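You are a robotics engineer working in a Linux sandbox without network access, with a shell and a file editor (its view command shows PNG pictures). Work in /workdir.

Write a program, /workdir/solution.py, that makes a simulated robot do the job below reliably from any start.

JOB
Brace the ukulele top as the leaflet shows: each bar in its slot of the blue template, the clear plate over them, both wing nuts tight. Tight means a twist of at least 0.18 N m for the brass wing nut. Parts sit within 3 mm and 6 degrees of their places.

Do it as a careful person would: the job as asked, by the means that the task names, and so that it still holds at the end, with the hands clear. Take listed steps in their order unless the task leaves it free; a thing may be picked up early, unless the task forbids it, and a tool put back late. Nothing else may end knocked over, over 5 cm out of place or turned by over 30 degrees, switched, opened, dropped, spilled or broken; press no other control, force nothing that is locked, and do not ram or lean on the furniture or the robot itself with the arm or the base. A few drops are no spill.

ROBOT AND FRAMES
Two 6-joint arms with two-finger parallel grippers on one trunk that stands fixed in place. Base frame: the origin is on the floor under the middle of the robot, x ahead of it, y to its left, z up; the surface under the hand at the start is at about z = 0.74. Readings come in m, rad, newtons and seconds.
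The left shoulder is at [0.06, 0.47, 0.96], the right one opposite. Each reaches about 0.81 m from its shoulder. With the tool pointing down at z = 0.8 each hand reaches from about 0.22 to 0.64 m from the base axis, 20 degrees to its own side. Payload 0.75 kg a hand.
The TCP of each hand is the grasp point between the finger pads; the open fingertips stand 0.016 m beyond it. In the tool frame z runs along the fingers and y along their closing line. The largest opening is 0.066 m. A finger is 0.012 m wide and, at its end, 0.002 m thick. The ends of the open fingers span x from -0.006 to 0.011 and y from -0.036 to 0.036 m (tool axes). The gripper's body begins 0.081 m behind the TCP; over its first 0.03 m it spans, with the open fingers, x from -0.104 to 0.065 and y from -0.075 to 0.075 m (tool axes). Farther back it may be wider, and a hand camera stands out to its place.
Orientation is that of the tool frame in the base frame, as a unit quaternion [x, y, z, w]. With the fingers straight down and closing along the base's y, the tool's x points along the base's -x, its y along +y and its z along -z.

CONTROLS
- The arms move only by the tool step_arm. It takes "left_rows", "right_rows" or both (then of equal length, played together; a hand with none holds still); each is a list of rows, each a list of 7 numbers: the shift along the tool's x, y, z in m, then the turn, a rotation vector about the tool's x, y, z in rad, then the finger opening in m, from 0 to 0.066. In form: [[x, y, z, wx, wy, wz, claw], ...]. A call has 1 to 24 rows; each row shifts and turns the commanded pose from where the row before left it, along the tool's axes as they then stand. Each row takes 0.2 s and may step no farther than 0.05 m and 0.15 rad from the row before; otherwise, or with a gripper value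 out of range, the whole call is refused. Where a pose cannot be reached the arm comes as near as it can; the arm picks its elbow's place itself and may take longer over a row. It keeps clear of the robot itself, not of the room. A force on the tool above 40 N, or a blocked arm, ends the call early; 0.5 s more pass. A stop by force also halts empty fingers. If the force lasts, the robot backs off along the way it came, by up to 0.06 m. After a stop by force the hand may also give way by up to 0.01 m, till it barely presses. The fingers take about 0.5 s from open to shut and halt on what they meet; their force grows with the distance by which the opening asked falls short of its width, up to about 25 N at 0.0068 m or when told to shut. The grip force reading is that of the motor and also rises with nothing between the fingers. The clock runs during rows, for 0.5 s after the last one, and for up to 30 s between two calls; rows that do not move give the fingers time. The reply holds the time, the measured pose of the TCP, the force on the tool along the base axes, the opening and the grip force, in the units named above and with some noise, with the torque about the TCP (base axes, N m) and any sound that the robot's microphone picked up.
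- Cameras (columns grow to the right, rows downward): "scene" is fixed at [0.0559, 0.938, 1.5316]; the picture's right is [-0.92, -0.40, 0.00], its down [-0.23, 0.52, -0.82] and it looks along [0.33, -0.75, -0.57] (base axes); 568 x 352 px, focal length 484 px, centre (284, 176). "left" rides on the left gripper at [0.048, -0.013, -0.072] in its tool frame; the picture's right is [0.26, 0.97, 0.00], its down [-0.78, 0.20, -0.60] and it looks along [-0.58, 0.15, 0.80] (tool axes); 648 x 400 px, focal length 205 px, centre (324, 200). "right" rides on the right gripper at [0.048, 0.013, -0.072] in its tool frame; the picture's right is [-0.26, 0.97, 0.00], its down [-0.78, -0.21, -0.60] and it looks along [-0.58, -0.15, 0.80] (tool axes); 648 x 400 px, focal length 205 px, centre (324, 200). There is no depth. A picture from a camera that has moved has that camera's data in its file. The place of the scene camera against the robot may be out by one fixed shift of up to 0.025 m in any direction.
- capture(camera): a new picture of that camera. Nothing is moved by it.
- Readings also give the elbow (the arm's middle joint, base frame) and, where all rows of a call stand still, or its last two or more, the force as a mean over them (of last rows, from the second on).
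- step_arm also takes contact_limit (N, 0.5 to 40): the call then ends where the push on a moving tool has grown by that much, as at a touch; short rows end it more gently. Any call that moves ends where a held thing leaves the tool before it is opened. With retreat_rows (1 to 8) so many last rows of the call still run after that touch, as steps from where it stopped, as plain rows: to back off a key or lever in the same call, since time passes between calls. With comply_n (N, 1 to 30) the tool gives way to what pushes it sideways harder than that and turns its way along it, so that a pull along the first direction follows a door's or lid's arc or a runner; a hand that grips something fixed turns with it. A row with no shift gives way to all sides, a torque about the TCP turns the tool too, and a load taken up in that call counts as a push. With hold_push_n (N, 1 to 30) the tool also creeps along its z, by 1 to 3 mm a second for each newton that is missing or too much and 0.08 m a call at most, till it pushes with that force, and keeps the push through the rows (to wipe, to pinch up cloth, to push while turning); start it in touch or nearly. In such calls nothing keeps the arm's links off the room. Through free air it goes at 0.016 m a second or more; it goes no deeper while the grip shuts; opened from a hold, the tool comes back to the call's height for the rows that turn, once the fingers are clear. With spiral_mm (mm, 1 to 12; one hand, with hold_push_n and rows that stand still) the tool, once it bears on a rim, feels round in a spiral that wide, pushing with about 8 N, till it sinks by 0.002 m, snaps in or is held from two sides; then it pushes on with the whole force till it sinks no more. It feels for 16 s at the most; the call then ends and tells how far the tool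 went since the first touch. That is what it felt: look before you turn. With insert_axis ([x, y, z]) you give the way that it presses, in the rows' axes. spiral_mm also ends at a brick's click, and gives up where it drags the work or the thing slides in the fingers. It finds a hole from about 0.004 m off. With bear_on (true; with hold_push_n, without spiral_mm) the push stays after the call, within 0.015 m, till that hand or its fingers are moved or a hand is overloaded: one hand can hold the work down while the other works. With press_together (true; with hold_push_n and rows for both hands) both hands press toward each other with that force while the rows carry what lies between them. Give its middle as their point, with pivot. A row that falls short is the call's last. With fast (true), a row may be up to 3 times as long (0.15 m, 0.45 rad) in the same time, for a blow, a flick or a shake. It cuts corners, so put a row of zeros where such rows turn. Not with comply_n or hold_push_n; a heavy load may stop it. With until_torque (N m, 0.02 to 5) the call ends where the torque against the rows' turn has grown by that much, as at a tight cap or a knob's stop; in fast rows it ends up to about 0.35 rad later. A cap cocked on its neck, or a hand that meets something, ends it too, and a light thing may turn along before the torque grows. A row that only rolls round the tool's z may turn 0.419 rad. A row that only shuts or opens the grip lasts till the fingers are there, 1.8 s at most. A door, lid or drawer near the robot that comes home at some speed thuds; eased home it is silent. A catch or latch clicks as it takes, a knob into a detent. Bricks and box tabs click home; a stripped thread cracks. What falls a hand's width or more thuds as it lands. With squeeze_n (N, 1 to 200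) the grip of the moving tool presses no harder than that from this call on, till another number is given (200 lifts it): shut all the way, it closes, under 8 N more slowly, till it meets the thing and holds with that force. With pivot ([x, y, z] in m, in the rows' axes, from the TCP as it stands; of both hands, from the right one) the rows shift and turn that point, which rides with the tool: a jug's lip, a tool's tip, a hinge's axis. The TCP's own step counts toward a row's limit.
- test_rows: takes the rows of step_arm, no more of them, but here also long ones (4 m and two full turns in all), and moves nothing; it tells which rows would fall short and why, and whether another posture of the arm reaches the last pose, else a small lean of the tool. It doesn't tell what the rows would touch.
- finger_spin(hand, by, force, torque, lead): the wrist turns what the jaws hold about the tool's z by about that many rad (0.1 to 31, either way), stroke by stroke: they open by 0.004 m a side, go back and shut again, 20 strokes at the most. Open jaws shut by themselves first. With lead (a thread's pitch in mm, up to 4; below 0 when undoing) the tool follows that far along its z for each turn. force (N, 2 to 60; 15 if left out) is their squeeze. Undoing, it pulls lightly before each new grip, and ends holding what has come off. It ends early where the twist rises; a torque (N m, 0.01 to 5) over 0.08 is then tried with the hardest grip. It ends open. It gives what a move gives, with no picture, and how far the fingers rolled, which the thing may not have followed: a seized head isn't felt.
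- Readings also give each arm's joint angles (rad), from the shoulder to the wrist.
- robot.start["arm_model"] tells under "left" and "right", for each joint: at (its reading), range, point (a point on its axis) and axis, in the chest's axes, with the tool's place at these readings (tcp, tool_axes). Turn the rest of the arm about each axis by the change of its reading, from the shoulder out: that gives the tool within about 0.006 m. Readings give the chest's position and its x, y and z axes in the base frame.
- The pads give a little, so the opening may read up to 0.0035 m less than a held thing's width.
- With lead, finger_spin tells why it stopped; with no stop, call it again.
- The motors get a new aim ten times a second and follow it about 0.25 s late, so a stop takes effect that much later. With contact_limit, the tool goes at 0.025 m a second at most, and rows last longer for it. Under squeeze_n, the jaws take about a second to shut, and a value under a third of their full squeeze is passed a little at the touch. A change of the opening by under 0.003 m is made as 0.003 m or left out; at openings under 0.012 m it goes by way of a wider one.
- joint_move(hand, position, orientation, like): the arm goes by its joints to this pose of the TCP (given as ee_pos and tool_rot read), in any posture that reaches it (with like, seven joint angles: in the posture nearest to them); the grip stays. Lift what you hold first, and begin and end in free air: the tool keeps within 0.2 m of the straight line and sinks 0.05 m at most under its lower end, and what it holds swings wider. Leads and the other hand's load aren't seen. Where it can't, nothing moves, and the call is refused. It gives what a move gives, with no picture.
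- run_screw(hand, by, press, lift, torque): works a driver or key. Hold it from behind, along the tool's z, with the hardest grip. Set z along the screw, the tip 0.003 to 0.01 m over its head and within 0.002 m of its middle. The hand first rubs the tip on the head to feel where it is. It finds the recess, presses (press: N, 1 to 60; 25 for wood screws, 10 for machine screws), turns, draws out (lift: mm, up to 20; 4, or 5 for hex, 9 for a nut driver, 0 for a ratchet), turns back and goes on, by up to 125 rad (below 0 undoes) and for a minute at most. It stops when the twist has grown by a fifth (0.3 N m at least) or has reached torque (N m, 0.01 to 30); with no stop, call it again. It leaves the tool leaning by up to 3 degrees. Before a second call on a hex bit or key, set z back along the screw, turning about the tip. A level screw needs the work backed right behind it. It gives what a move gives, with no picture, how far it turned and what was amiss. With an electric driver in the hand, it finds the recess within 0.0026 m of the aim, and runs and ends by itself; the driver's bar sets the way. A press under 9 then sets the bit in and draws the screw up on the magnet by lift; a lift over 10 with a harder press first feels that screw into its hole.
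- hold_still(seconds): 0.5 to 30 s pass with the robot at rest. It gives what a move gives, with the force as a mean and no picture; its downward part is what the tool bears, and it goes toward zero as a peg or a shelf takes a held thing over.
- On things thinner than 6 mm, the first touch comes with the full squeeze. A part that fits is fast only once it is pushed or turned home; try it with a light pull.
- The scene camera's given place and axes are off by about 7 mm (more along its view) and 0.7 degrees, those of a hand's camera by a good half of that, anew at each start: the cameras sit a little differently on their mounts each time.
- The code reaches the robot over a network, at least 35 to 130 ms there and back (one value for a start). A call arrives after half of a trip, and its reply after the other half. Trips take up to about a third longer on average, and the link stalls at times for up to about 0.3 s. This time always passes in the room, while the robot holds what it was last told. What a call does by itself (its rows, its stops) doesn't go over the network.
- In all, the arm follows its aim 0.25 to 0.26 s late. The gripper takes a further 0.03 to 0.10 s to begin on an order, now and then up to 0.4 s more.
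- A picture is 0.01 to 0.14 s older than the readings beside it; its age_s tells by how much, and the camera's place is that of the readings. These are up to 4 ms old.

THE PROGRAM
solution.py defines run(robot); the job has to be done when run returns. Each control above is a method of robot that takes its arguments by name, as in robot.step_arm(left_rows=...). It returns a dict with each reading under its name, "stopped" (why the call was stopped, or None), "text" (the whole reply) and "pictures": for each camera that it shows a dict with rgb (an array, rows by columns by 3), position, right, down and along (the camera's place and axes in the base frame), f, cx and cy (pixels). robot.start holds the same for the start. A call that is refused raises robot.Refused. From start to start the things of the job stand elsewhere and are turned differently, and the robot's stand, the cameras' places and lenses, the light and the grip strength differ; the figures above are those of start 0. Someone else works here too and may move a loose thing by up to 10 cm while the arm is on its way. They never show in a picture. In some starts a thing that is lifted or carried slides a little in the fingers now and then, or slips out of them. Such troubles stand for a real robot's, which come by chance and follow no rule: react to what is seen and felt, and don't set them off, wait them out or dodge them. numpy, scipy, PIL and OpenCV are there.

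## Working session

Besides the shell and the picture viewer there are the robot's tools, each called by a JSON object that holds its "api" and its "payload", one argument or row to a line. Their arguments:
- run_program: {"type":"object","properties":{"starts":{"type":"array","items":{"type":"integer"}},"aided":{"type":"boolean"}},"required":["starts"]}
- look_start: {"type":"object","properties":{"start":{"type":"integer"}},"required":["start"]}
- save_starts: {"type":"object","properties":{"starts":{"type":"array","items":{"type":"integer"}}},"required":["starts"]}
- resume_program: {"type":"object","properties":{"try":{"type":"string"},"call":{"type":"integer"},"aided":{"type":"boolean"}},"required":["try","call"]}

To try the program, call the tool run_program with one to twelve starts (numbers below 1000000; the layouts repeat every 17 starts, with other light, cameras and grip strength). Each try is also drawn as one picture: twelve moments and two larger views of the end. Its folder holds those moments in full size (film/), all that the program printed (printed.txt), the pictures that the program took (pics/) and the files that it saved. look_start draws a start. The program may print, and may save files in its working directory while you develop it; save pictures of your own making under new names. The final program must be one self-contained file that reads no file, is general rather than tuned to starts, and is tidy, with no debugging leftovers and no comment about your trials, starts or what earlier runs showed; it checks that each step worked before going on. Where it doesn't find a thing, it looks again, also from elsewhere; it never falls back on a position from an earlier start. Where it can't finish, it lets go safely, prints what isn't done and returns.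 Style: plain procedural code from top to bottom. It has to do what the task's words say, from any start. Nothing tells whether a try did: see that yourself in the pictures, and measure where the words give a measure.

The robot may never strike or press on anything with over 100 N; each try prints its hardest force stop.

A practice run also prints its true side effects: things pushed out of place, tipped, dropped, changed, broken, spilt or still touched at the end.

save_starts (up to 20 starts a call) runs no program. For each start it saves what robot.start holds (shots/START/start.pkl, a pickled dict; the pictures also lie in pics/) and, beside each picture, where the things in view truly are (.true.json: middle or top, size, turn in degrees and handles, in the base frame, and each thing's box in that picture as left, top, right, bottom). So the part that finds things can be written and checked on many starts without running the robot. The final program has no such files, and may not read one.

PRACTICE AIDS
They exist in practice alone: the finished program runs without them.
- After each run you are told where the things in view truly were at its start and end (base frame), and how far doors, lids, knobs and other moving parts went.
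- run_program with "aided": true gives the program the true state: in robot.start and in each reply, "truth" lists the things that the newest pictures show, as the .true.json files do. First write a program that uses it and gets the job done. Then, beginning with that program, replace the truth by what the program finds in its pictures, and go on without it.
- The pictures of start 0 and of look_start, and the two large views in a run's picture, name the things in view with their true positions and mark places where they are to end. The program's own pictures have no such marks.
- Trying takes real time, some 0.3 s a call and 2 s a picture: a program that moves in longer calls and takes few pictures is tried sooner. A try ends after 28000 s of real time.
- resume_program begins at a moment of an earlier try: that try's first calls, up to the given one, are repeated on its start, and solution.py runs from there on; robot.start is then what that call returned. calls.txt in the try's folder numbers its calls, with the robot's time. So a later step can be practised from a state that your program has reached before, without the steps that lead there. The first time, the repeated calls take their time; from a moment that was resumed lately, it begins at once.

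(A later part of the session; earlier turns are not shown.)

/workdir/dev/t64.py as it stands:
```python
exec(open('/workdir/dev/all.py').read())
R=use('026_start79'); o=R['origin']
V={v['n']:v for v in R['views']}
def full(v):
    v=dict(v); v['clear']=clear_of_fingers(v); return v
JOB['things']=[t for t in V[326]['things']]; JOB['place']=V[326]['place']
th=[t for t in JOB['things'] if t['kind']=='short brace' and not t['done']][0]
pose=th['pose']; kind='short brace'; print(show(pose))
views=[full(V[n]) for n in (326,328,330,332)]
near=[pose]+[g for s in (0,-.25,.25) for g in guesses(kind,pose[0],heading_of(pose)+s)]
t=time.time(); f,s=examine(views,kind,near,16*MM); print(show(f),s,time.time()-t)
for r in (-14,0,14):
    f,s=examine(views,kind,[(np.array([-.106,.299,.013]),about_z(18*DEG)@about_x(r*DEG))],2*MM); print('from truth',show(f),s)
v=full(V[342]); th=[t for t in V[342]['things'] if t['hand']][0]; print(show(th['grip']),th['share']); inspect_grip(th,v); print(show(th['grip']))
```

```bash
cd /workdir; cat >> dev/all.py <<'E'
def show(pose):
    a = pose[1]
    return f"({pose[0][0]*1000:.1f},{pose[0][1]*1000:.1f},{pose[0][2]*1000:.1f} y{np.degrees(np.arctan2(a[1,0],a[0,0])):.1f} p{np.degrees(np.arcsin(a[2,0])):.1f} r{np.degrees(np.arctan2(a[2,1],a[2,2])):.1f})"
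true_near=lambda *a: None
E
time python3 dev/t64.py; cat src/00_head.py src/10_arm.py src/12_parts.py
```

```text
(-107.0,301.1,6.0 y20.3 p-7.1 r-123.8)
(-105.9,300.1,12.2 y15.7 p-4.8 r-43.2) 0.546915982890694 6.547459125518799
from truth (-105.7,299.6,12.6 y17.5 p-4.3 r-14.9) 0.7696219073645404
from truth (-105.7,299.6,12.6 y17.6 p-4.3 r-14.9) 0.7704459638559155
from truth (-105.2,298.5,13.3 y17.4 p-3.6 r-13.2) 0.641959891807749
(-16.5,-11.9,-0.0 y-6.9 p-0.0 r-90.0) 0.7202745320201386
  slid? 0.7344923958034829 [   0.59   -0.05   -3.66 1546.83   45.11  130.37]
grip short brace 0.7344923958034829 [   0.59   -0.05   -3.66 1546.83   45.11  130.37] (-106.2,299.6,58.1 y18.4 p1.4 r-18.6) None
(-16.1,-0.1,9.2 y-0.5 p3.2 r-178.9)
"""Brace the ukulele top: seven bars into their slots, the clear plate, two wing nuts.

Lengths are in metres. "World" is the jig's own frame: origin on the table under the
jig's middle, y along the instrument toward its lower bout, z up.
"""
from itertools import product

import cv2
import numpy as np
from scipy import ndimage
from scipy.interpolate import CubicSpline
from scipy.optimize import least_squares
from scipy.spatial.transform import Rotation

MM = 0.001
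DEG = np.pi / 180
UP = np.array([0.0, 0.0, 1.0])
DOWN = np.diag([-1.0, 1.0, -1.0])          # tool axes with the fingers straight down
HANDS = ("left", "right")
SIDE = {"left": 1, "right": -1}
OTHER = {"left": "right", "right": "left"}
WIDE = 0.066                               # largest finger opening

JOB = {}                                   # the robot and what is known of the work
ARM = {}                                   # state and calibration of each arm


class Setback(Exception):
    """A step did not work, and may be tried again."""


def turn(vector):
    return cv2.Rodrigues(np.asarray(vector, float))[0]


def turn_of(matrix):
    return Rotation.from_matrix(matrix).as_rotvec()


def about_x(angle):
    c, s = np.cos(angle), np.sin(angle)
    return np.array([[1, 0, 0], [0, c, -s], [0, s, c]])


def about_y(angle):
    c, s = np.cos(angle), np.sin(angle)
    return np.array([[c, 0, s], [0, 1, 0], [-s, 0, c]])


def about_z(angle):
    c, s = np.cos(angle), np.sin(angle)
    return np.array([[c, -s, 0], [s, c, 0], [0, 0, 1]])


def norm(vectors):
    return np.linalg.norm(vectors, axis=-1)


def unit(vectors):
    return vectors / (norm(vectors)[..., None] + 1e-12)


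def compose(a, b):
    """Pose b, given in frame a, expressed in a's parent. A pose is (position, axes)."""
    return a[0] + a[1] @ b[0], a[1] @ b[1]


def invert(pose):
    return -pose[1].T @ pose[0], pose[1].T


def carry(pose, points):
    return pose[0] + points @ pose[1].T


def shifted(pose, shift):
    return pose[0] + shift, pose[1]


def nudged(pose, step):
    """A pose shifted by step[:3] and turned about its own origin by step[3:]."""
    return pose[0] + step[:3], turn(step[3:]) @ pose[1]


def heading_of(pose):
    return np.arctan2(pose[1][1, 0], pose[1][0, 0])


def difference(a, b):
    """The step that nudges pose b onto pose a."""
    return np.r_[a[0] - b[0], turn_of(a[1] @ b[1].T)]


# ---------------------------------------------------------------- the arms

UPPER_ARM, FOREARM, WRIST_TO_TCP = 0.3059, 0.3000, 0.1997
ELBOW_CRANK = 0.1974
WRIST_AXES = np.array([[0.0, 0, 1], [0, 1, 0], [-1, 0, 0]])
# Joints: waist, upper arm's rise, elbow's bend, forearm roll, wrist pitch, wrist roll.
JOINT_LOW = np.array([-2.9, 0.19, 0.33, -2.0, 0.22, -2.95])
JOINT_HIGH = np.array([2.9, 2.2, 2.5, 2.0, 2.12, 2.95])
DEAD_BAND = np.array([1.3, 11.0, 6.5, 2.5, 3.3, 3.0]) * 1e-3     # half widths, from friction
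DROOP = np.array([0.0, 19.0, -5.0, 0.0, -1.0, 0.0]) * 1e-3
RUN_UP = 6e-3                               # least travel of a joint in a careful approach
SPARE = 0.03                                # how far past the limits a joint may be aimed

# Calibration: joint offsets, give under gravity, camera mount, pose of the jig.
OFFSET, GIVE, MOUNT, STAND = slice(0, 6), slice(6, 8), slice(8, 14), slice(14, 20)
PRIOR = np.r_[1e-4, [0.8 * DEG] * 2, [2.5 * DEG] * 3, 0.006, 0.006, [4 * MM] * 3, [0.3 * DEG] * 3,
              0.03, 0.03, 0.006, 0.4 * DEG, 0.4 * DEG, 5 * DEG]


def shoulder(hand):
    return np.array([0.06, 0.47 * SIDE[hand], 0.96])


def forward(hand, q):
    """Tool pose in the base frame for these joint angles."""
    upper = about_z(q[0]) @ about_y(-q[1])
    fore = upper @ about_y(q[2])
    axes = fore @ about_x(q[3]) @ about_y(q[4]) @ about_x(q[5]) @ WRIST_AXES
    return shoulder(hand) + upper[:, 0] * UPPER_ARM + fore[:, 0] * FOREARM + axes[:, 2] * WRIST_TO_TCP, axes


def inverse(hand, pose):
    """Joint angles for a tool pose in the base frame; a straight arm where it is too far."""
    d = pose[0] - WRIST_TO_TCP * pose[1][:, 2] - shoulder(hand)
    waist = np.arctan2(d[1], d[0])
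    bend = np.arccos(np.clip((d @ d - UPPER_ARM ** 2 - FOREARM ** 2) / (2 * UPPER_ARM * FOREARM), -1, 1))
    rise = np.arctan2(d[2], np.hypot(d[0], d[1])) + np.arctan2(FOREARM * np.sin(bend), UPPER_ARM + FOREARM * np.cos(bend))
    rest = (about_z(waist) @ about_y(bend - rise)).T @ pose[1]
    pitch = np.arccos(np.clip(rest[0, 2], -1, 1))
    roll = np.arctan2(rest[1, 2], -rest[2, 2])
    rest = (about_x(roll) @ about_y(pitch)).T @ rest
    return np.array([waist, rise, bend, roll, pitch, np.arctan2(rest[2, 1], rest[1, 1])])


def joint_errors(q, fit):
    """True joint angles less the ones that are read."""
    errors = fit[OFFSET].copy()
    errors[1] += fit[GIVE][0] * (np.cos(q[1]) - 0.8)
    errors[2] += fit[GIVE][1] * (np.cos(q[2] - q[1]) - 0.9)
    return errors


def jig_in_base(fit):
    return nudged(JOB["jig"], fit[STAND])


def tool_at(hand, q, fit=None):
    """True tool pose in the world for these joint readings."""
    fit = ARM[hand]["fit"] if fit is None else fit
    return compose(invert(jig_in_base(fit)), forward(hand, q + joint_errors(q, fit)))


def joints_for(hand, pose):
    """The joint readings at which the tool truly has this pose in the world."""
    fit = ARM[hand]["fit"]
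    q = inverse(hand, compose(jig_in_base(fit), pose))
    return q - joint_errors(q, fit)


def tool(hand):
    return tool_at(hand, ARM[hand]["q"])


def position_jacobian(hand, q):
    here = forward(hand, q)[0]
    return np.array([forward(hand, q + step)[0] - here for step in np.eye(6) * 1e-6]).T / 1e-6


def note(reply):
    """Take in a reply's readings; the finely read position sharpens the joint angles."""
    for hand in HANDS:
        a, mirror = reply[hand + "_joint angles"], -SIDE[hand]
        q = np.array([mirror * a[0], np.pi / 2 - ELBOW_CRANK - a[1], a[3] - ELBOW_CRANK, mirror * a[4], a[5], mirror * a[6]])
        jac = position_jacobian(hand, q)
        q += np.linalg.solve(jac.T @ jac + 0.04 * np.eye(6), jac.T @ (reply[hand + "_ee_pos"] - forward(hand, q)[0]))
        ARM[hand].update(q=q, angles=[float(angle) for angle in a], gap=reply[hand + "_finger_gap"],
                         force=np.array(reply[hand + "_ft_force"]), torque=np.array(reply[hand + "_torque"]))
    return reply


def take_over(hand):
    """Start from where the arm stands, after the robot has set the commanded pose itself."""
    arm = ARM[hand]
    arm.update(command=forward(hand, arm["q"]), goal=arm["q"].copy(), way=np.zeros(6), squared=False)


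def square_up(hand):
    """Name the commanded pose outright, in free air: after a stop it is known only roughly."""
    arm = ARM[hand]
    position, axes = arm["command"]
    note(JOB["robot"].joint_move(hand=hand, position=position.tolist(), like=arm["angles"],
                                 orientation=Rotation.from_matrix(axes).as_quat().tolist()))
    arm["squared"] = True


def pressing(hand):
    return ARM[hand]["force"][2] > 12


def play(hand, aims, opening=None, rest=0, **options):
    """Command a series of joint angles, one row or more for each. False if the torque asked for ended it."""
    arm = ARM[hand]
    arm["opening"] = float(np.clip(arm["opening"] if opening is None else opening, 0, WIDE))
    rows = []
    for aim in list(aims) + list(aims[-1:]) * rest:
        (start, axes), end = arm["command"], forward(hand, np.clip(aim, JOINT_LOW - SPARE, JOINT_HIGH + SPARE))
        shift, spin = end[0] - start, turn_of(axes.T @ end[1])
        rolls = norm(spin[:2]) + norm(shift) < 1e-7
        count = int(max(norm(shift) / 0.049, norm(spin) / (0.41 if rolls else 0.149))) + 1
        for _ in range(count):
            row = np.r_[axes.T @ shift, spin] / count
            rows.append([*map(float, row * (abs(row) > 1e-8)), arm["opening"]])
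            axes = axes @ turn(spin / count)
        arm["command"] = end
    for first in range(0, len(rows), 24):
        reply = note(JOB["robot"].step_arm(**{hand + "_rows": rows[first:first + 24]}, **options))
        if reply["stopped"] or "out of reach" in reply["text"]:
            take_over(hand)
            if "until_torque" in options and "torque" in str(reply["stopped"]):
                return False
            arm["barred"].append(aims[-1])
            raise Setback(f"the {hand} arm stopped: {reply['stopped'] or 'out of reach'}")
    return True


def follow(hand, path, opening=None, rest=0, **options):
    """Lead the joints along a path, aiming past it by the friction that holds each back."""
    arm = ARM[hand]
    aims = []
    for q in path:
        arm["way"] = np.where(abs(q - arm["goal"]) > 0.3e-3, np.sign(q - arm["goal"]), arm["way"])
        arm["goal"] = q
        aims.append(q + arm["way"] * DEAD_BAND + arm["trim"])
    return play(hand, aims, opening, rest, **options)


def line(hand, start, end, pace):
    """Joint path along the straight line between two poses, in steps of at most pace."""
    step = difference(end, start)
    count = int(max(norm(step[:3]) / pace, norm(step[3:]) / (4 * pace))) + 1
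    return [joints_for(hand, nudged(start, step * (i + 1) / count)) for i in range(count)]


def aim_of(hand):
    return tool_at(hand, ARM[hand]["goal"])


def glide(hand, pose, pace=0.012, opening=None, rest=0):
    return follow(hand, line(hand, aim_of(hand), pose, pace), opening, rest)


def set_fingers(hand, opening, rest=1, **options):
    arm = ARM[hand]
    return play(hand, [inverse(hand, arm["command"])], opening, rest, **options)


def approach(hand, pose, back):
    """Come to a pose from a little way back, so that friction holds each joint on a known side.
    The miss trims the aim of later moves; it is returned."""
    arm = ARM[hand]
    goal = joints_for(hand, pose)
    run_up = joints_for(hand, shifted(pose, back)) - goal
    start = np.where(abs(run_up) > RUN_UP, run_up, np.where(run_up > 1.5e-3, RUN_UP, -RUN_UP))
    run_up *= start * run_up > 0
    follow(hand, [goal + start] * 2 + [goal + 0.6 * run_up + 0.4 * (start - run_up)]
           + [goal + share * run_up for share in (0.33, 0.17, 0.07, 0)])
    short = (goal - arm["q"]) * (not pressing(hand))
    arm["trim"] = np.clip(arm["trim"] + short * np.minimum(0.4 + 50 * abs(short), 0.8), -0.04, 0.04)
    return difference(pose, tool(hand))


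def settle(hand, pose, back=0.015 * UP, tolerance=1 * MM, tries=4):
    """Approach a pose in free air until the miss across the way in is within tolerance."""
    for _ in range(tries):
        miss = approach(hand, pose, back)
        along = miss[:3] @ unit(back)
        if pressing(hand) or max(norm(miss[:3] - along * unit(back)), abs(along) / 2, 0.06 * norm(miss[3:])) < tolerance:
            return


def sink(hand, pose, heights):
    """Lower the hand through these heights over a pose, the first two in free air. False as soon as it bears on something."""
    arm, free = ARM[hand], []
    for height in heights:
        glide(hand, shifted(pose, height * UP), 0.7 * MM)
        borne = arm["force"][2] / 4 + (tool(hand)[0][2] - pose[0][2] - height) / (3 * MM)
        log("  down", height * 1000, (tool(hand)[0] - pose[0] - height * UP) * 1000, arm["force"], borne)
        if len(free) < 2:
            free.append(borne)
        elif borne - np.mean(free) > 1.7:
            return False
    return True


def close_in(hand, pose, pace=3 * MM):
    """Glide to a pose, and make up some of what friction or a load leaves short.
    Where the hand meets something on its way down, it eases off instead."""
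    arm = ARM[hand]
    if not pressing(hand):
        glide(hand, pose, pace)
    aim = inverse(hand, arm["command"])
    for share in (0.7, 0.5):
        if norm(pose[0] - tool(hand)[0]) > 1.5 * MM and arm["force"][2] < 7:
            aim = aim + share * (arm["goal"] - arm["q"])
            play(hand, [aim], rest=1)
    if pressing(hand):
        log("  easing", arm["force"])
        play(hand, [inverse(hand, shifted(arm["command"], (arm["force"][2] - 5) / 3 * MM * UP))], rest=1)


# ---------------------------------------------------------------- shapes

def block(xs, ys, zs):
    """Corners of a box whose extents are given in mm."""
    return np.array([[x, y, z] for z in zs for y in ys for x in xs]) * MM


def frustum(near, far):
    """Corners of the solid between two rectangles, each (xs, ys, z) in mm."""
    return np.vstack([block(xs, ys, [z]) for xs, ys, z in (near, far)])


def prism(profile, width):
    return np.array([[x, y, z] for x, z in profile for y in (-width / 2, width / 2)]) * MM


def cylinder(radius, zs):
    a = np.arange(0, 360, 15) * DEG
    return np.vstack([np.c_[radius * np.cos(a), radius * np.sin(a), z + 0 * a] for z in zs]) * MM


def rounded_block(half, radius):
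    """Corners of a box of these half sizes in mm whose edges are rounded."""
    bulge = radius * unit(np.array([[1, 0, 0], [0, 1, 0], [0, 0, 1], [1, 1, 0], [1, 0, 1], [0, 1, 1], [1, 1, 1]]))
    return (block(*[(-1, 1)] * 3)[:, None] * (np.array(half) - radius + bulge)).reshape(-1, 3)


def bar_shape(length, width):
    half = [(length / 2, -6.5), (length / 2, 0.5), (length / 2 - 12, 6.5)]
    return [prism(half + [(-x, z) for x, z in half], width)]


def bottle_shape(radius, height):
    cap = cylinder(0.57 * radius, (0.3 * height, 0.5 * height))
    return [np.vstack([cylinder(radius, (-0.5 * height, 0.17 * height)), cap[:len(cap) // 2]]), cap]


# Each part has its origin in its middle, x along its length and z up.
NUT_WING = np.array([(5.4, -7.8), (11.2, -6.1), (17, 2.5), (15, 8.5), (10, 7.1), (4.7, -0.3)])
NUT_HUB = -4 * MM * UP
SHAPES = {"long cross bar": bar_shape(108, 9), "short cross bar": bar_shape(84, 9),
          "long brace": bar_shape(88, 7), "short brace": bar_shape(42, 7),
          "wing nut": [cylinder(7.5, (-8.5, 0.5)), prism(NUT_WING, 3.2), prism(NUT_WING * [-1, 1], 3.2)],
          "plate": [rounded_block((85, 10, 9), 2.7)],              # seen by its wooden handle
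          "wax bottle": bottle_shape(23, 52), "oil bottle": bottle_shape(14, 80),
          "cleaner bottle": bottle_shape(11, 85), "polish bottle": bottle_shape(19, 100)}
BARS = ("long cross bar", "short cross bar", "long brace", "short brace")
PLATE_SHEET = block((-160, 160), (-42, 42), (-17, -9))
HALF = {kind: np.vstack(parts).max(0) for kind, parts in SHAPES.items()}


def bulk_of(kind):
    return np.vstack(SHAPES[kind] + [PLATE_SHEET] * (kind == "plate"))


# A finger, with y counted outward from its pad, and the rest of the gripper, in the tool frame.
TIP = np.array([3.4, 0, 16]) * MM
FINGER_END = frustum(((-1.55, 8.3), (0, 1.6), 16), ((-14.2, 15.6), (3.4, 17.3), -20))
FINGER_ROOT = [frustum(((-14.2, 15.6), (3.4, 17.3), -20), ((-22, 30), (6, 23), -49)),
               frustum(((-22, 30), (6, 23), -49), ((-26, 27), (7, 25), -66))]
FINGER = [frustum(((-1.6, 8.3), (0, 1.8), 16), ((-21, 23), (5.5, 26), -40)),
          frustum(((-21, 23), (5.5, 26), -40), ((-24, 31), (6, 26), -52)),
          frustum(((-24, 31), (6, 26), -52), ((-26, 24), (7, 27), -68))]
GRIPPER = [block((-26, 30), (-64, 64), (-81, -102)), block((-104, -45), (-28, 28), (-91, -135)),
           block((34, 65), (-25, 25), (-72, -95)), block((-32, 32), (-32, 32), (-102, -230))]


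def both_fingers(parts, gap):
    return [(part + [0, gap / 2, 0]) * [1, side, 1] for side in (-1, 1) for part in parts]


def fill(corners, spacing):
    """A grid of points throughout a solid of eight corners."""
    grid = corners.reshape(2, 2, 2, 3)
    for axis in range(3):
        near, far = grid.take([0], axis), grid.take([1], axis)
        count = int(norm(far - near).max() / spacing) + 2
        grid = np.concatenate([near + (far - near) * share for share in np.linspace(0, 1, count)], axis)
    return grid.reshape(-1, 3)


FINGER_POINTS = np.vstack([fill(part, 11 * MM) for part in FINGER])
GRIPPER_POINTS = np.vstack([fill(part, 17 * MM) for part in GRIPPER])


real	0m8.647s
user	0m8.766s
sys	0m0.806s
```

```bash
cd /workdir; cat src/40_move.py
```

```text
# ---------------------------------------------------------------- moving parts about

DETOUR = 4.5                                # the price of putting a part down to take it anew


def placing(hand, kind, grip, targets):
    """The price of setting a part that is held so at the best of these poses on the jig, and that pose."""
    tip, upright, best = carry(grip, TIP), -grip[1][2, 2], (np.inf, None)
    if abs(grip[1][1, 1]) < 0.95 or upright < (0.955 if kind == "wing nut" else 0.62):
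        return best
    price = (tip[0] / (0.03 if kind == "plate" else 0.02)) ** 2 + 3 * (1 - upright) + max(0.0, tip[2] - 2 * MM) / (1.5 * MM)
    for target in targets:
        pose = compose(compose(JOB["place"], target), grip)
        total = price + strain(hand, pose)
        if total < best[0] and reachable(hand, shifted(pose, 0.025 * UP)):
            if "brace" not in kind or clearance(pose, hand_points(15 * MM), clutter()[:2]) > 0:
                best = total, target
    return best


def outlook(hand, kind, grip, targets, detour=DETOUR):
    """The price of what is left to do with a part that is held so."""
    return min(placing(hand, kind, grip, targets)[0], detour * (2 + grip[1][2, 2]))


def free_spots(kind):
    """Poses at which a part would lie flat and alone, with their prices. The bench's edge is near the
    board, and a pale brace or a shiny nut shows poorly on the jig's base."""
    prices = {0.0: 2 if "brace" in kind else np.inf, BOARD_TOP: 0, BASE_TOP: 5 * ("brace" in kind) + 1.5 * ("nut" in kind)}
    size = (PLATE_SHEET.max(0) if kind == "plate" else HALF[kind]) / MM + (8 if kind == "wing nut" else 5)
    footprint, solids = fill(block((-size[0], size[0]), (-size[1], size[1]), (0, 0)), 8 * MM), clutter()
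    for x in np.arange(-0.123, 0.17, 0.04):
        for y in np.arange(-0.22, 0.27, 0.02):
            for heading in np.arange(0, 360, 45) * DEG:
                pose = compose(JOB["place"], (np.array([x, y, 0]), about_z(heading)))
                points = carry(pose, footprint)
                floor = ground(points)
                price = min(price if abs(floor - top).max() < MM else np.inf for top, price in prices.items())
                if price < np.inf and points[:, 0].min() > -0.135 and distances(points + (floor[0] + 6 * MM) * UP, solids).min() > 12 * MM:
                    yield price, shifted(pose, floor[0] * UP)


def attitudes(kind, grip, any_side):
    """How a held part may be turned as it is let go: the price, its axes then, and its axes at rest.
    A nut that is let go at a small tilt falls upright; failing that it can go on its side."""
    if kind in BARS and any_side:
        return [(0.0, about_x(roll), about_x(roll)) for roll in np.array([0, 90, 180, 270]) * DEG]
    if kind != "wing nut" or grip[1][2, 2] < -0.8:
        return [(0.0, np.eye(3), np.eye(3))]
    hinge = unit(np.cross(UP, grip[1][:, 2]))
    return ([(4 * tilt ** 2, turn(tilt * hinge), np.eye(3)) for tilt in np.array([0, 14, 26, 34]) * DEG]
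            + [(1.0, about_x(roll), about_x(roll)) for roll in np.array([90, -90, 125, -125]) * DEG])


def spare_of(kind):
    """How far the fingers open past a part's width to let go of it."""
    return (5 if kind == "wing nut" else 10) * MM


def choose_spot(thing, targets, any_side=False):
    """The pose in which to put a held part down, a bar upright unless any side will do, so that it
    can be taken anew and set at a target. None if the grip allows none."""
    kind, hand, grip = thing["kind"], thing["hand"], thing["grip"]
    cloud, solids, best = hand_points(ARM[hand]["gap"] + spare_of(kind)), obstacles(), (np.inf, None)
    spots = list(free_spots(kind))
    for extra, held, end in attitudes(kind, grip, any_side):
        sequels = sorted([(price + outlook(taker, kind, other, targets), taker, other, hand_points(width + 12 * MM))
                          for price, other, width, _ in grips(kind, end[2], [0], 1) for taker in HANDS], key=lambda sequel: sequel[0])
        for rent, spot in spots:
            release, lying = [compose(spot, (height_of(kind, axes) * UP, axes)) for axes in (held, end)]
            pose = compose(release, grip)
            total = rent + strain(hand, pose) + extra * (21 if on_base(spot[0]) else 1)
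            if total + sequels[0][0] < best[0] and pose[1][2, 2] < -0.4 and reachable(hand, shifted(pose, 0.03 * UP)):
                total += np.interp(clearance(pose, cloud, solids), [-4 * MM, -1.5 * MM], [8, 0], left=np.inf)
                for price, taker, other, opened in sequels:
                    again = compose(lying, other)
                    if total + price >= best[0]:
                        break
                    if total + price + strain(taker, again) < best[0] and clearance(shifted(again, 3 * MM * UP), opened, solids) > -1.5 * MM:
                        best = total + price + strain(taker, again), release
    log("spot", kind, best[0], best[1] and show(best[1]))
    return best[1]


def put_down(thing, spot):
    hand = thing["hand"]
    if strain(hand, compose(spot, thing["grip"])) == np.inf:
        raise Setback(f"there is no place to put the {thing['kind']} down")
    park(OTHER[hand])
    travel(hand, shifted(compose(spot, thing["grip"]), 0.025 * UP))
    inspect_grip(thing, look(hand))
    pose = compose(spot, thing["grip"])
    settle(hand, shifted(pose, 7 * MM * UP), 0.01 * UP, 1.5 * MM, 3)
    close_in(hand, pose, 2 * MM)
    thing.update(hand=None, pose=spot, regrip=False)
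    withdraw(hand, ARM[hand]["gap"] + spare_of(thing["kind"]), -pose[1][:, 2])


def choose_meeting(thing):
    """Where the hands can meet so that the empty one takes a part from its upper side.
    Returns the part's pose, the taker's grip and its opening."""
    kind, giver = thing["kind"], thing["hand"]
    holder = hand_solids(thing["grip"], ARM[giver]["gap"]) + hand_solids(thing["grip"], ARM[giver]["gap"] + 10 * MM)
    offers = []
    for price, grip, width, _ in grips(kind, UP, [0]):
        room = clearance(grip, hand_points(width + 18 * MM), holder)
        if abs(grip[1][1, 1]) > 0.95 and room > 0:
            offers.append((price + 0.4 * max(0.0, 7 * MM - room) / MM, grip, width + 18 * MM))
    offers = sorted(offers, key=lambda offer: offer[0])[:40]
    solids, best = obstacles(), (np.inf,)
    middle = carry(invert(JOB["jig"]), np.array([0.3, 0, 0.74]))
    for position in [np.array([x, middle[1], z]) for x in (-0.06, 0.02) for z in (0.15, 0.22)]:
        for swing in np.arange(-90, 91, 30) * DEG:
            for tilt in np.arange(0, 91, 18) * DEG:
                for roll in np.arange(0, 360, 30) * DEG:
                    pose = position, about_z(bearing(giver, position) + swing) @ about_y(-tilt) @ DOWN @ about_z(roll)
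                    own = strain(giver, pose) + 5 * position[2]
                    part = compose(pose, invert(thing["grip"]))
                    for price, grip, opening in offers:
                        if own + price > best[0]:
                            break
                        other = compose(part, grip)
                        total = own + price + strain(OTHER[giver], other)
                        if (total < best[0] and all(reachable(hand, shifted(at, -0.045 * at[1][:, 2]), WIDE) and clearance(at, hand_points(WIDE), solids) > 0.02
                                                    for hand, at in ((giver, pose), (OTHER[giver], other)))):
                            best = total, part, grip, opening
    if best[0] == np.inf:
        raise Setback(f"the hands cannot meet to turn the {kind} upright")
    log("meeting", best[0], show(best[1]), show(best[2]), show(thing["grip"]))
    return best[1:]


def hand_over(thing):
    """Pass a part that lay on its side or back to the other hand, which takes it from its top."""
    kind, giver = thing["kind"], thing["hand"]
    taker, thing["regrip"] = OTHER[giver], True
    pose, grip, opening = choose_meeting(thing)
    travel(giver, compose(pose, thing["grip"]))
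    inspect_grip(thing, look(giver))
    back = -compose(pose, grip)[1][:, 2]
    travel(taker, shifted(compose(pose_of(thing), grip), 0.04 * back), opening)
    view, pose = look(taker), pose_of(thing)
    across = level_shifts(6 * MM, 0.75 * MM) @ tool(taker)[1].T
    _, start = search_body([view], SHAPES[kind], [pose], tint_of(kind), across)[0]
    found, share, _ = fit_body([view], SHAPES[kind], start, tint_of(kind), (4, 3, 2, 2), spread_of(tool(taker), (4, 4, 1.5), (3, 3, 3)), slack=0.1 * MM)
    log("offered", share, show(pose), show(found), true_near(kind, pose[0]))
    mark("offered")
    pose = found if share > 0.45 else pose
    settle(taker, shifted(compose(pose, grip), 0.018 * back), 0.015 * back, 1.5 * MM)
    close_in(taker, compose(pose, grip))
    grip = shut_on(taker, kind, pose)
    if grip is None:
        withdraw(taker, opening, back)
        park(taker)
        raise Setback(f"the other hand missed the {kind}")
    thing.update(hand=taker, grip=grip)
    withdraw(giver, ARM[giver]["gap"] + 12 * MM, -tool(giver)[1][:, 2])
    park(giver)
    inspect_grip(thing, look(taker))


def take_bottle(bottle, places):
    """Lift a bottle by its cap, so that it can be stood, unturned, at the first possible of these places.
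    Returns that place."""
    kind, hand, tint = bottle["kind"], nearer_hand(bottle["pose"][0]), np.zeros(4)
    views = look_from_both_sides(hand, bottle["pose"], 0.19, np.pi / 4)
    _, start = search_body(views, SHAPES[kind], [bottle["pose"]], tint, level_shifts(24 * MM, 1.5 * MM))[0]
    pose, share, _ = fit_body(views, SHAPES[kind], start, tint, (4, 3, 2, 2), spread_of(start, (4, 4, 1), (0.3, 0.3, 0.1)))
    log("bottle", share, show(pose), true_near("guitar polish bottle", pose[0]))
    if share < 0.3:
        raise Setback(f"the {kind} is not to be seen")
    bottle["pose"] = np.r_[pose[0][:2], HALF[kind][2]], np.eye(3)
    cap = SHAPES[kind][1].max(0)
    holds = [grip_at(0.68 * cap[2] * UP, UP, about_z(heading * DEG)[:, 0], lean) for heading in range(0, 360, 20) for lean in LEANS[3:-3]]
    opening, solids = 2 * cap[0] + 20 * MM, supports() + clutter(bottle)
    for place in places:
        def price(grip):
            ends = [compose((end, np.eye(3)), grip) for end in (bottle["pose"][0], place)]
            return 3 * grip[1][2, 2] + sum(strain(hand, end, opening) + strain(hand, shifted(end, 0.06 * UP), opening)
                                           + 100 * (clearance(end, hand_points(opening), solids) < 2 * MM) for end in ends)

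        grip = min(holds, key=price)
        if price(grip) < 10:
            break
    else:
        raise Setback(f"the {kind} cannot be moved")
    hold = compose(bottle["pose"], grip)
    log("bottle plan", price(grip), show(hold), place * 1000)
    travel(hand, shifted(hold, 0.045 * UP), opening)
    settle(hand, shifted(hold, 0.024 * UP), tolerance=1.5 * MM)
    close_in(hand, hold)
    set_fingers(hand, 0)
    log("bottle gap", ARM[hand]["gap"] * 1000)
    if abs(ARM[hand]["gap"] + PAD_GIVE - 2 * cap[0]) > 5 * MM:
        withdraw(hand, opening)
        raise Setback(f"the fingers missed the cap of the {kind}")
    bottle.update(hand=hand, grip=compose(invert(bottle["pose"]), tool(hand)), home=bottle["home"] or bottle["pose"])
    glide(hand, shifted(hold, 0.03 * UP), 5 * MM)
    return place


def stand_bottle(bottle, place):
    hand, pose = bottle["hand"], compose((place, np.eye(3)), bottle["grip"])
    travel(hand, shifted(pose, 0.025 * UP))
    settle(hand, shifted(pose, 7 * MM * UP), 0.01 * UP, 1.5 * MM, 3)
    close_in(hand, shifted(pose, -1 * MM * UP), 2 * MM)
    bottle.update(hand=None, pose=(place, np.eye(3)))
    withdraw(hand, ARM[hand]["gap"] + 20 * MM)
    mark("bottle stood")


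def return_bottles():
    for bottle in JOB["bottles"]:
        if bottle["home"]:
            stand_bottle(bottle, take_bottle(bottle, [bottle["home"][0]]))
            bottle["home"] = None


def drag_plate(plate):
    """Press the shut fingers on the plate near one end, and draw it toward that hand's arm."""
    hand = nearer_hand(plate["pose"][0])
    along = plate["pose"][1][:, 0] * np.sign(plate["pose"][1][1, 0]) * SIDE[hand]
    spot = plate["pose"][0] + 0.12 * along + PLATE_SHEET[-1, 2] * UP
    way = np.array([0.143, 0.205 * SIDE[hand], spot[2]]) - spot
    outward = about_z(bearing(hand, spot))
    poses = [grip_at(spot, UP, flip * outward[:, 1], flip * lean) for flip in (1, -1) for lean in LEANS]
    pose = min(poses, key=lambda pose: strain(hand, shifted(pose, -8 * MM * UP)) + 3 * pose[1][2, 2])
    log("drag", hand, show(pose), strain(hand, pose), way * 1000)
    park(OTHER[hand])
    travel(hand, shifted(pose, 0.03 * UP), 0)
    settle(hand, shifted(pose, 0.011 * UP), tolerance=2 * MM)
    sink(hand, pose, np.arange(9, -10, -1.5) * MM)
    glide(hand, shifted(aim_of(hand), -4 * MM * UP), 2 * MM)
    mark("pressed")
    glide(hand, shifted(aim_of(hand), way), 4 * MM)
    log("  dragged", show(tool(hand)), ARM[hand]["force"])
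    plate["pose"] = shifted(plate["pose"], 0.7 * way)
    withdraw(hand, 0)


def shove(thing):
    """Turn a part by shutting the jaws on it at a twist."""
    _, hand, *hold = choose_grip(thing, lambda hand, grip: 0.0, TWISTS)
    if hand is None:
        forget(thing)
        raise Setback(f"neither hand can get at the {thing['kind']}")
    grasp(thing, hand, *hold)
    thing.update(hand=None, pose=grounded(thing["kind"], pose_of(thing)))
    withdraw(hand, hold[1])


def make_room(thing):
    """For a part that no hand can take as it is: set aside the bottle next to it, or else turn the part."""
    bottle = min(JOB["bottles"], key=lambda bottle: norm(bottle["pose"][0] - thing["pose"][0]))
    if bottle["home"] or norm(bottle["pose"][0] - thing["pose"][0]) > 0.11:
        return shove(thing)
    half = HALF[bottle["kind"]]
    places = level_grid(np.arange(-0.1, 0.2, 0.015), np.arange(0.34, 0.4, 0.015), half[2]).reshape(-1, 3)
    places = places[distances(places * [1, 1, 0.3], clutter(bottle)) > half[0] + 10 * MM]
    stand_bottle(bottle, take_bottle(bottle, sorted(places, key=lambda place: -norm(place - thing["pose"][0]))))


def pick_up(thing, targets, limit):
    """Lift a part by the grip that best suits its targets, after making room for that if need be."""
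    kind = thing["kind"]
    for attempt in range(4):
        study(nearer_hand(thing["pose"][0]), thing)
        price, hand, *hold = choose_grip(thing, lambda hand, grip: outlook(hand, kind, grip, targets, limit))
        if kind == "plate" and price > 3 + 2 * attempt and attempt < 3 and thing["pose"][0][2] < BASE_TOP:
            drag_plate(thing)
        elif hand is None:
            make_room(thing)
        else:
            grasp(thing, hand, *hold)
            return lift(thing)
    raise Setback(f"neither hand can get at the {kind}")


def bring(kind, targets):
    """Get a part of this kind into a hand, so held that it can be set at one of these poses on the
    jig. Returns the part and that pose."""
    thing = next_part(kind)
    for regrips in range(5):
        limit = DETOUR * (1 + regrips + 2 * (kind == "plate"))
        if not thing["hand"]:
            pick_up(thing, targets, limit)
        price, target = placing(thing["hand"], kind, thing["grip"], targets)
        log("held", kind, price)
        if price < limit + 1 and not thing.get("regrip"):
            return thing, target
        spot = choose_spot(thing, targets)
        if spot is None and kind in BARS and not thing.get("regrip"):
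            mark("before hand-over")
            hand_over(thing)
            spot = choose_spot(thing, targets)
        put_down(thing, spot or choose_spot(thing, targets, any_side=True) or thing["pose"])
    raise Setback(f"no good hold on the {kind} was found")
```

```bash
cd /workdir; cat src/50_job.py; cat dev/full.py
```

```text
# ---------------------------------------------------------------- the bars

SEATED = 36.4 * MM                          # height of a bar's middle in its slot


def slot_poses(number):
    _, x, y, heading, _, _ = SLOTS[number]
    return [(np.array([x * MM, y * MM, SEATED]), about_z((heading + end) * DEG)) for end in (0, 180)]


def take_aim(thing, target, offset):
    """Hold a part near its target and see how it and the jig truly stand. Returns the target in the world."""
    hand = thing["hand"]
    travel(hand, shifted(compose(compose(JOB["place"], target), thing["grip"]), offset))
    view = look(hand)
    inspect_grip(thing, view)
    jig = sight_jig(view)
    log("aim", jig and show(jig), true_near("bracing jig", np.zeros(3)))
    return compose(jig or JOB["place"], target)


def drop_into_slot(bar, target):
    """Loosen the fingers on a bar just over its slot and shuffle it sideways till its front end drops in.
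    Then push that end against the slot's end, and let the rear one drop."""
    hand, cage = bar["hand"], 2 * HALF[bar["kind"]][1] + 0.7 * MM
    slot = take_aim(bar, target, 0.016 * target[1][:, 1] + 0.022 * UP)
    grip, ahead = bar["grip"], np.sign(bar["grip"][1][0, 0])

    def at(along, across, height):
        return compose(compose(slot, (np.array([ahead * along, across, height]) * MM, np.eye(3))), grip)

    def path(alongs, acrosses, heights):
        return [joints_for(hand, at(*step)) for step in np.broadcast(alongs, acrosses, heights)]

    sway = np.sin(np.arange(1, 16) * np.pi / 5)
    settle(hand, at(-2, 0, 9), 0.008 * UP)
    follow(hand, path(-2, 0, [7.5, 6]))
    log("  above", difference(tool(hand), at(0, 0, 0))[:3] @ slot[1] * [ahead, 1, 1] * 1000, show(grip))
    bar.update(hand=None, pose=compose(JOB["place"], target))
    set_fingers(hand, cage)
    follow(hand, path(-2, 0, [4, 3]) + path(np.linspace(-2, -1, 15), 3 * sway, 2.5))
    set_fingers(hand, 0)
    log("  shut", ARM[hand]["gap"] * 1000, difference(tool(hand), at(0, 0, 0))[:3] @ slot[1] * [ahead, 1, 1] * 1000)
    follow(hand, path(np.linspace(0, 4, 5), 0, 2.5), rest=1)
    log("  pushed", ARM[hand]["gap"] * 1000, difference(tool(hand), at(0, 0, 0))[:3] @ slot[1] * [ahead, 1, 1] * 1000)
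    set_fingers(hand, cage)
    follow(hand, path(np.linspace(3.5, 3, 10), -2.5 * sway[:10], 2.5))
    withdraw(hand, cage + 7 * MM)


def seat_margin(views, number):
    """By how much the views suit a bar that is down in this slot better than one with either end up,
    or an empty slot. Only what stands above the template shows."""
    kind = SLOTS[number][0]
    slot, corners = slot_poses(number)[0], SHAPES[kind][0]
    views, shares = best_views(views, spine(kind, slot), 4), []
    if len(views) < 2:
        return -1.0
    for end, rise in ((0, 0.0), (1, 2.05 * MM), (-1, 2.05 * MM), (0, -8.5 * MM)):
        pose = compose(slot, (np.array([1.5 * MM * end, 0, rise]), about_y(-end * rise / HALF[kind][0])))
        crest = corners + np.outer(np.maximum(TEMPLATE_TOP - carry(pose, corners)[:, 2], 0), UP)
        spread = spread_of(slot, (0.5 + abs(end), 0.5, 0.3), (2, 0.3, 0.5))
        shares.append(fit_body(views, [crest], pose, tint_of(kind), (3, 2, 2), spread, slack=0.3 * MM)[1])
    log("seated?", number, shares[0], np.array(shares[1:]), true_near(kind, slot[0]), show(slot))
    return shares[0] - max(*shares[1:], 0.6)


def jig_views(hand, pose, distance=0.14, swing=0.0):
    """Views of a spot on the jig from two sides, in the jig's frame."""
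    return [on_jig(view) for view in look_from_both_sides(hand, compose(JOB["place"], pose), distance, swing)]


def is_seated(hand, number):
    """Look at a slot, and again if in doubt, to tell whether its bar is down in it."""
    views = []
    for distance, swing, enough in ((0.14, 0.0, 0.05), (0.125, 0.6, 0.03), (0.125, -0.6, 0.0)):
        views += jig_views(hand, slot_poses(number)[0], distance, swing)
        margin = seat_margin(views, number)
        if margin > enough or (margin < -0.08 and swing):
            break
    return margin > 0


def seat_bar(number):
    kind = SLOTS[number][0]
    bar, target = bring(kind, slot_poses(number))
    hand = bar["hand"]
    drop_into_slot(bar, target)
    JOB["filled"].append(number)
    try:
        seated = is_seated(hand, number)
    finally:
        JOB["filled"].remove(number)
    if not seated:
        raise Setback(f"the {kind} did not drop into its slot")
    bar.update(done=True, pose=compose(JOB["place"], target), slot=number)
    JOB["filled"].append(number)
    mark("bar seated")


def check_bars():
    """Look at all the bars once more before they are covered, and put right any that has been shifted."""
    views = []
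    for y in (0.08, -0.05):
        spot = np.array([0, y, SEATED]), about_z(np.pi / 2 * (y > 0))
        views += jig_views(nearer_hand(spot[0]), spot, 0.17)
    for number in range(len(SLOTS)):
        hand = nearer_hand(slot_poses(number)[0][0])
        if number in JOB["filled"] and seat_margin(views, number) < 0.03 and not is_seated(hand, number):
            next(bar for bar in JOB["things"] if bar["done"] and bar["slot"] == number).update(done=False)
            JOB["filled"].remove(number)
        if number not in JOB["filled"]:
            seat_bar(number)
    mark("bars checked")


# ---------------------------------------------------------------- the plate and the nuts

PLATE_ON_BARS, NUT_LANDED, NUT_HOME = 59.9 * MM, 65 * MM, 59.5 * MM
PITCH = 1 * MM
TIGHT = 0.45                                # N m as read: the twist asked for, with room for the wrist's friction


def dithered(thing, target, miss):
    """The hand's pose for a part at this target on the jig, a little off after each miss."""
    reach, angle = min(miss, 1) * (0.6 + 0.15 * miss) * MM, 2.4 * (miss + 4 * thing["tries"])
    swing = 2 * reach * np.sin(1.7 * angle)
    return compose(nudged(target, np.array([reach * np.cos(angle), reach * np.sin(angle), 0, 0, 0, swing])), thing["grip"])


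def lower_onto_studs(hand, pose, depth):
    """Lower the hand to depth under a pose at which its part is level with the studs' tops.
    False if the part comes to bear on them."""
    settle(hand, shifted(pose, 5 * MM * UP), 0.008 * UP, 0.8 * MM)
    return sink(hand, pose, np.r_[np.arange(3.5, -5, -1.2) * MM, np.arange(-7 * MM, -depth - MM, -2 * MM)])


def watch_plate(plate):
    """The pose of the held plate in the jig's frame, as its own hand and the free one see it."""
    hand, watcher = plate["hand"], OTHER[plate["hand"]]
    spot = carry(JOB["place"], np.array([0, 0.06 * SIDE[watcher], STUD_TOP]))
    sights = [unit(np.array([x, -0.4 * SIDE[watcher], -1])) for x in (0.7, -0.5)]
    views = [view for sight in sights for view in look_at(watcher, spot, 0.19, bearing(watcher, spot), sight)]
    park(watcher)
    views = [on_jig(view) for view in views + [look(hand)]]
    if ARM[hand]["gap"] < 3 * MM:
        raise Setback("the plate has slipped out")
    held = compose(invert(JOB["place"]), pose_of(plate))
    pose, share = examine(views, "plate", [compose(held, (np.zeros(3), about_y(angle * DEG))) for angle in range(-9, 10, 3)])
    log("watched", len(views), share, show(pose), "held", show(held), "jig", show(JOB["place"]), true_near("plate", pose[0]), true_near("bracing jig", pose[0]))
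    if share < 0.45:
        raise Setback("the plate does not show in the fingers")
    plate["grip"] = compose(invert(compose(JOB["place"], pose)), tool(hand))
    return pose


def lay_plate():
    """Lower the plate over both studs, and let go only once both its ends are seen to be on them."""
    level = STUD_TOP - PLATE_SHEET[0, 2]
    plate, target = bring("plate", [(level * UP, about_z(angle * DEG)) for angle in (90, -90)])
    hand, holes = plate["hand"], np.outer([-STUD_Y, STUD_Y], [1, 0, 0])
    take_aim(plate, target, 0.025 * UP)
    for miss in range(6):
        watch_plate(plate)
        mark("aimed")
        if lower_onto_studs(hand, dithered(plate, compose(JOB["place"], target), miss), 13 * MM):
            off = carry(watch_plate(plate), holes) - carry(target, holes)
            log("holes", off.ravel() * 1000)
            if off[:, 2].max() < -5 * MM and abs(off[:, :2]).max() < 4.5 * MM:
                break
        glide(hand, shifted(aim_of(hand), (level + 0.014 - pose_of(plate)[0][2]) * UP), 3 * MM)
    else:
        raise Setback("the plate does not go over the studs")
    glide(hand, shifted(aim_of(hand), (PLATE_ON_BARS - pose_of(plate)[0][2]) * UP), 3 * MM)
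    seat = PLATE_ON_BARS * UP, target[1]
    plate.update(hand=None, pose=compose(JOB["place"], seat))
    withdraw(hand, 32 * MM)
    tilted = [nudged(seat, np.r_[0, 0, abs(angle) * STUD_Y, angle, 0, 0]) for angle in np.arange(-5, 5.1, 2.5) * DEG]
    pose, share = examine(jig_views(hand, seat, 0.2), "plate", tilted + [shifted(seat, 0.024 * UP)])
    off = abs(spine("plate", pose) - spine("plate", seat)).max(0)
    log("plate laid", share, off * 1000, show(pose), true_near("plate", pose[0]))
    if share < 0.45 or off.max() > 5.5 * MM:
        plate["pose"] = compose(JOB["place"], pose)
        raise Setback("the plate does not lie flat on the bars")
    plate.update(done=True, pose=compose(JOB["place"], seat))
    mark("plate laid")


def see_nut(hand, nut):
    """Look at a nut on its stud, and note its height and heading."""
    foot, views = np.array([0, nut["stud"]]), []
    poses = [(np.r_[foot, z * MM], about_z(angle * DEG)) for angle in range(0, 180, 12) for z in (60, 66, 73)]
    for swing in (np.pi / 4, -np.pi / 4):
        views += jig_views(hand, (np.r_[foot, nut["pose"][0][2]], np.eye(3)), 0.13, swing)
        pose, share = examine(views, "wing nut", poses, 1.5 * MM)
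        log("nut seen", share, show(pose), true_near("wing nut", pose[0]))
        if share > 0.45 and norm(pose[0][:2] - foot) < 3 * MM:
            nut["pose"] = compose(JOB["place"], (np.r_[foot, pose[0][2]], about_z(heading_of(pose))))
            return
    forget(nut)
    raise Setback("the wing nut is not on its stud")


def set_nut(y):
    """Put a loose wing nut on the stud at this y."""
    targets = [(np.array([0, y, STUD_TOP + HALF["wing nut"][2]]), about_z(angle * DEG)) for angle in range(0, 360, 45)]
    nut, target = bring("wing nut", targets)
    hand = nut["hand"]
    for miss in range(4):
        pose = dithered(nut, take_aim(nut, target, 0.016 * UP), miss)
        mark("aimed")
        if lower_onto_studs(hand, pose, 9 * MM):
            nut.update(pose=compose(JOB["place"], (np.array([0, y, NUT_LANDED]), target[1])), hand=None, done=True, stud=y)
            withdraw(hand, 27 * MM)
            return nut
        glide(hand, shifted(pose, 0.012 * UP), 3 * MM)
    nut["regrip"] = True
    raise Setback("the wing nut does not go over the stud")


def nut_on(hand):
    """The wing nut on the stud at this hand's side, as it now stands. One is put there if need be."""
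    y = SIDE[hand] * STUD_Y
    nut = next((thing for thing in JOB["things"] if thing.get("stud") == y), None) or set_nut(y)
    see_nut(hand, nut)
    mark("nut on")
    return nut


def roll_wrist(hand, angle, pace, **options):
    """Turn the wrist alone, clockwise for a positive angle."""
    count = int(abs(angle) / pace) + 1
    return follow(hand, [ARM[hand]["goal"] + np.eye(6)[5] * angle * (i + 1) / count for i in range(count)], **options)


def wind_wrist(hand, angle):
    """Turn the commanded wrist angle alone, so that the hand neither lifts nor presses what it twists."""
    play(hand, [inverse(hand, ARM[hand]["command"]) + np.eye(6)[5] * angle])
    return ARM[hand]["torque"][2]


def run_down(hand, nut, strokes):
    """Turn a nut by so many half turns at most. True, with the nut still in the fingers, if it comes to bear."""
    arm, pose = ARM[hand], nut["pose"]
    holds = [compose(pose, grip) for price, grip, _, _ in grips("wing nut", UP) if price < 1e-6]
    hold = min(holds, key=lambda hold: abs(joints_for(hand, hold)[5] + 0.6))
    travel(hand, shifted(hold, 0.035 * UP), 27 * MM)
    found, share = refine("wing nut", pose, look(hand), 0.5 * MM)
    hold = shifted(hold, (found[0] - pose[0]) * [1, 1, 0] * (share > 0.45) - 0.7 * MM * UP)
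    lowest = hold[0][2] + min(NUT_HOME - pose[0][2], 0)
    settle(hand, shifted(hold, 0.018 * UP))
    close_in(hand, hold)
    for stroke in range(strokes):
        if norm(hold[0] - tool(hand)[0]) > 1.5 * MM and stroke:
            settle(hand, hold, 0.008 * UP, tries=2)
        set_fingers(hand, 0, rest=0)
        if not 11 * MM < arm["gap"] < 17 * MM:
            withdraw(hand, 44 * MM)
            raise Setback("the fingers missed the wing nut's hub")
        sweep = 1.3 - arm["goal"][5]
        free = roll_wrist(hand, sweep, 0.2, until_torque=0.15)
        log("  stroke", stroke, free, arm["gap"] * 1000, (tool(hand)[0] - hold[0]) * 1000, arm["torque"])
        if not free:
            return True
        set_fingers(hand, 44 * MM, rest=0)
        roll_wrist(hand, -np.pi, 0.4)
        hold = np.r_[hold[0][:2], max(hold[0][2] - PITCH * sweep / (2 * np.pi), lowest)], about_z(np.pi - sweep) @ hold[1]
    withdraw(hand, 44 * MM)
    return False


def snug_nut(hand):
    """Run a nut nearly down, so that the plate stays level when the other one is tightened."""
    nut = nut_on(hand)
    if run_down(hand, nut, min(int(2 * (nut["pose"][0][2] - NUT_HOME) / PITCH), 12)):
        withdraw(hand, 44 * MM)
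        square_up(hand)
    mark("nut snug")


def tighten_nut(hand):
    """Turn a nut till it bears on the plate, and then on, little by little, till it is tight.
    Returns the angle between its wings as they stood before and after."""
    nut, twist = nut_on(hand), 0.0
    before = heading_of(nut["pose"])
    if not run_down(hand, nut, 26):
        raise Setback("the wing nut does not come to bear")
    mark("nut bears")
    while twist < TIGHT and ARM[hand]["q"][5] < JOINT_HIGH[5] - 0.2:
        twist = wind_wrist(hand, 0.04 if twist < 0.3 else 0.02)
        log("  twist", twist, ARM[hand]["q"][5], ARM[hand]["gap"] * 1000, ARM[hand]["force"])
    wind_wrist(hand, -0.06)
    withdraw(hand, 44 * MM)
    square_up(hand)
    if twist < TIGHT:
        raise Setback("the wing nut is not tight yet")
    see_nut(hand, nut)
    if nut["pose"][0][2] > NUT_LANDED - 1.5 * MM:
        raise Setback("the wing nut has not come down on the plate")
    mark("nut tight")
    return abs((heading_of(nut["pose"]) - before + np.pi / 2) % np.pi - np.pi / 2)


def confirm_nut(hand):
    """Try a tightened nut with a new grip: it must take the twist without turning much."""
    if tighten_nut(hand) > 25 * DEG:
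        raise Setback("the wing nut had slackened")


# ---------------------------------------------------------------- the job

def recover():
    """After a setback: note what has slipped from the fingers, and get the hands clear of the work."""
    for hand in HANDS:
        load = load_of(hand)
        if load:
            set_fingers(hand, 0)
        if load and ARM[hand]["gap"] < 3 * MM:
            forget(load)
            load = None
        if tool(hand)[0][2] < 0.12:
            withdraw(hand, 0 if load else ARM[hand]["gap"] + 8 * MM * (ARM[hand]["opening"] < ARM[hand]["gap"]))
        if not ARM[hand]["squared"]:
            (square_up if load else park)(hand)
        if load and "bottle" in load["kind"]:
            stand_bottle(load, load["pose"][0])


def let_go():
    """Put down whatever is held, and take both hands away."""
    recover()
    for hand in HANDS:
        load = load_of(hand)
        if load:
            put_down(load, choose_spot(load, [], any_side=True) or load["pose"])
    return_bottles()
    for hand in HANDS:
        park(hand)


def persist(name, step, *arguments, tries=10):
    """Try a step till it works. False if it never does."""
    for attempt in range(tries):
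        try:
            if attempt:
                recover()
            step(*arguments)
            return True
        except Exception as trouble:
            print(f"{name}: {trouble}")
            log("SETBACK", name, trouble, "" if isinstance(trouble, Setback) else traceback.format_exc())
    return False


def run(robot):
    begin(robot)
    steps = [("finding the jig and the parts", get_ready)]
    steps += [(f"{slot[0]} in slot {number + 1}", seat_bar, number) for number, slot in enumerate(SLOTS)]
    steps += [("bottles back in place", return_bottles), ("check of the bars", check_bars), ("clear plate", lay_plate)]
    steps += [("right wing nut on its stud", nut_on, "right"), ("left wing nut on its stud", nut_on, "left"),
              ("right wing nut run down", snug_nut, "right"), ("left wing nut tight", tighten_nut, "left"),
              ("right wing nut tight", tighten_nut, "right"),
              ("left wing nut tried again", confirm_nut, "left"), ("right wing nut tried again", confirm_nut, "right")]
    while steps and persist(*steps[0]):
        steps.pop(0)
    clear = persist("taking the hands away", let_go, tries=3)
    undone = [step[0] for step in steps] + ["taking the hands away"] * (not clear)
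    print("Not done: " + "; ".join(undone) if undone else "Done: the top is braced and both wing nuts are tight.")


def run(robot):
    if not resumed(robot): begin(robot); skip = 0
    else: skip = 1 + len(JOB["filled"])
    steps = [("ready", get_ready)]
    steps += [(f"slot {number}", seat_bar, number) for number, slot in enumerate(SLOTS)]
    steps += [("bottles", return_bottles), ("check", check_bars), ("plate", lay_plate)]
    steps += [("right nut on", nut_on, "right"), ("left nut on", nut_on, "left"), ("right snug", snug_nut, "right"), ("left tight", tighten_nut, "left"), ("right tight", tighten_nut, "right"), ("left tight 2", confirm_nut, "left"), ("right tight 2", confirm_nut, "right")]
    if any(t["done"] and t["kind"] == "plate" for t in JOB["things"]): skip = 11
    for step in steps[skip:]:
        log("STEP", step[0])
        if not persist(*step, tries=6):
            print("FAILED", step[0])
            break
    persist("away", let_go, tries=2)
```

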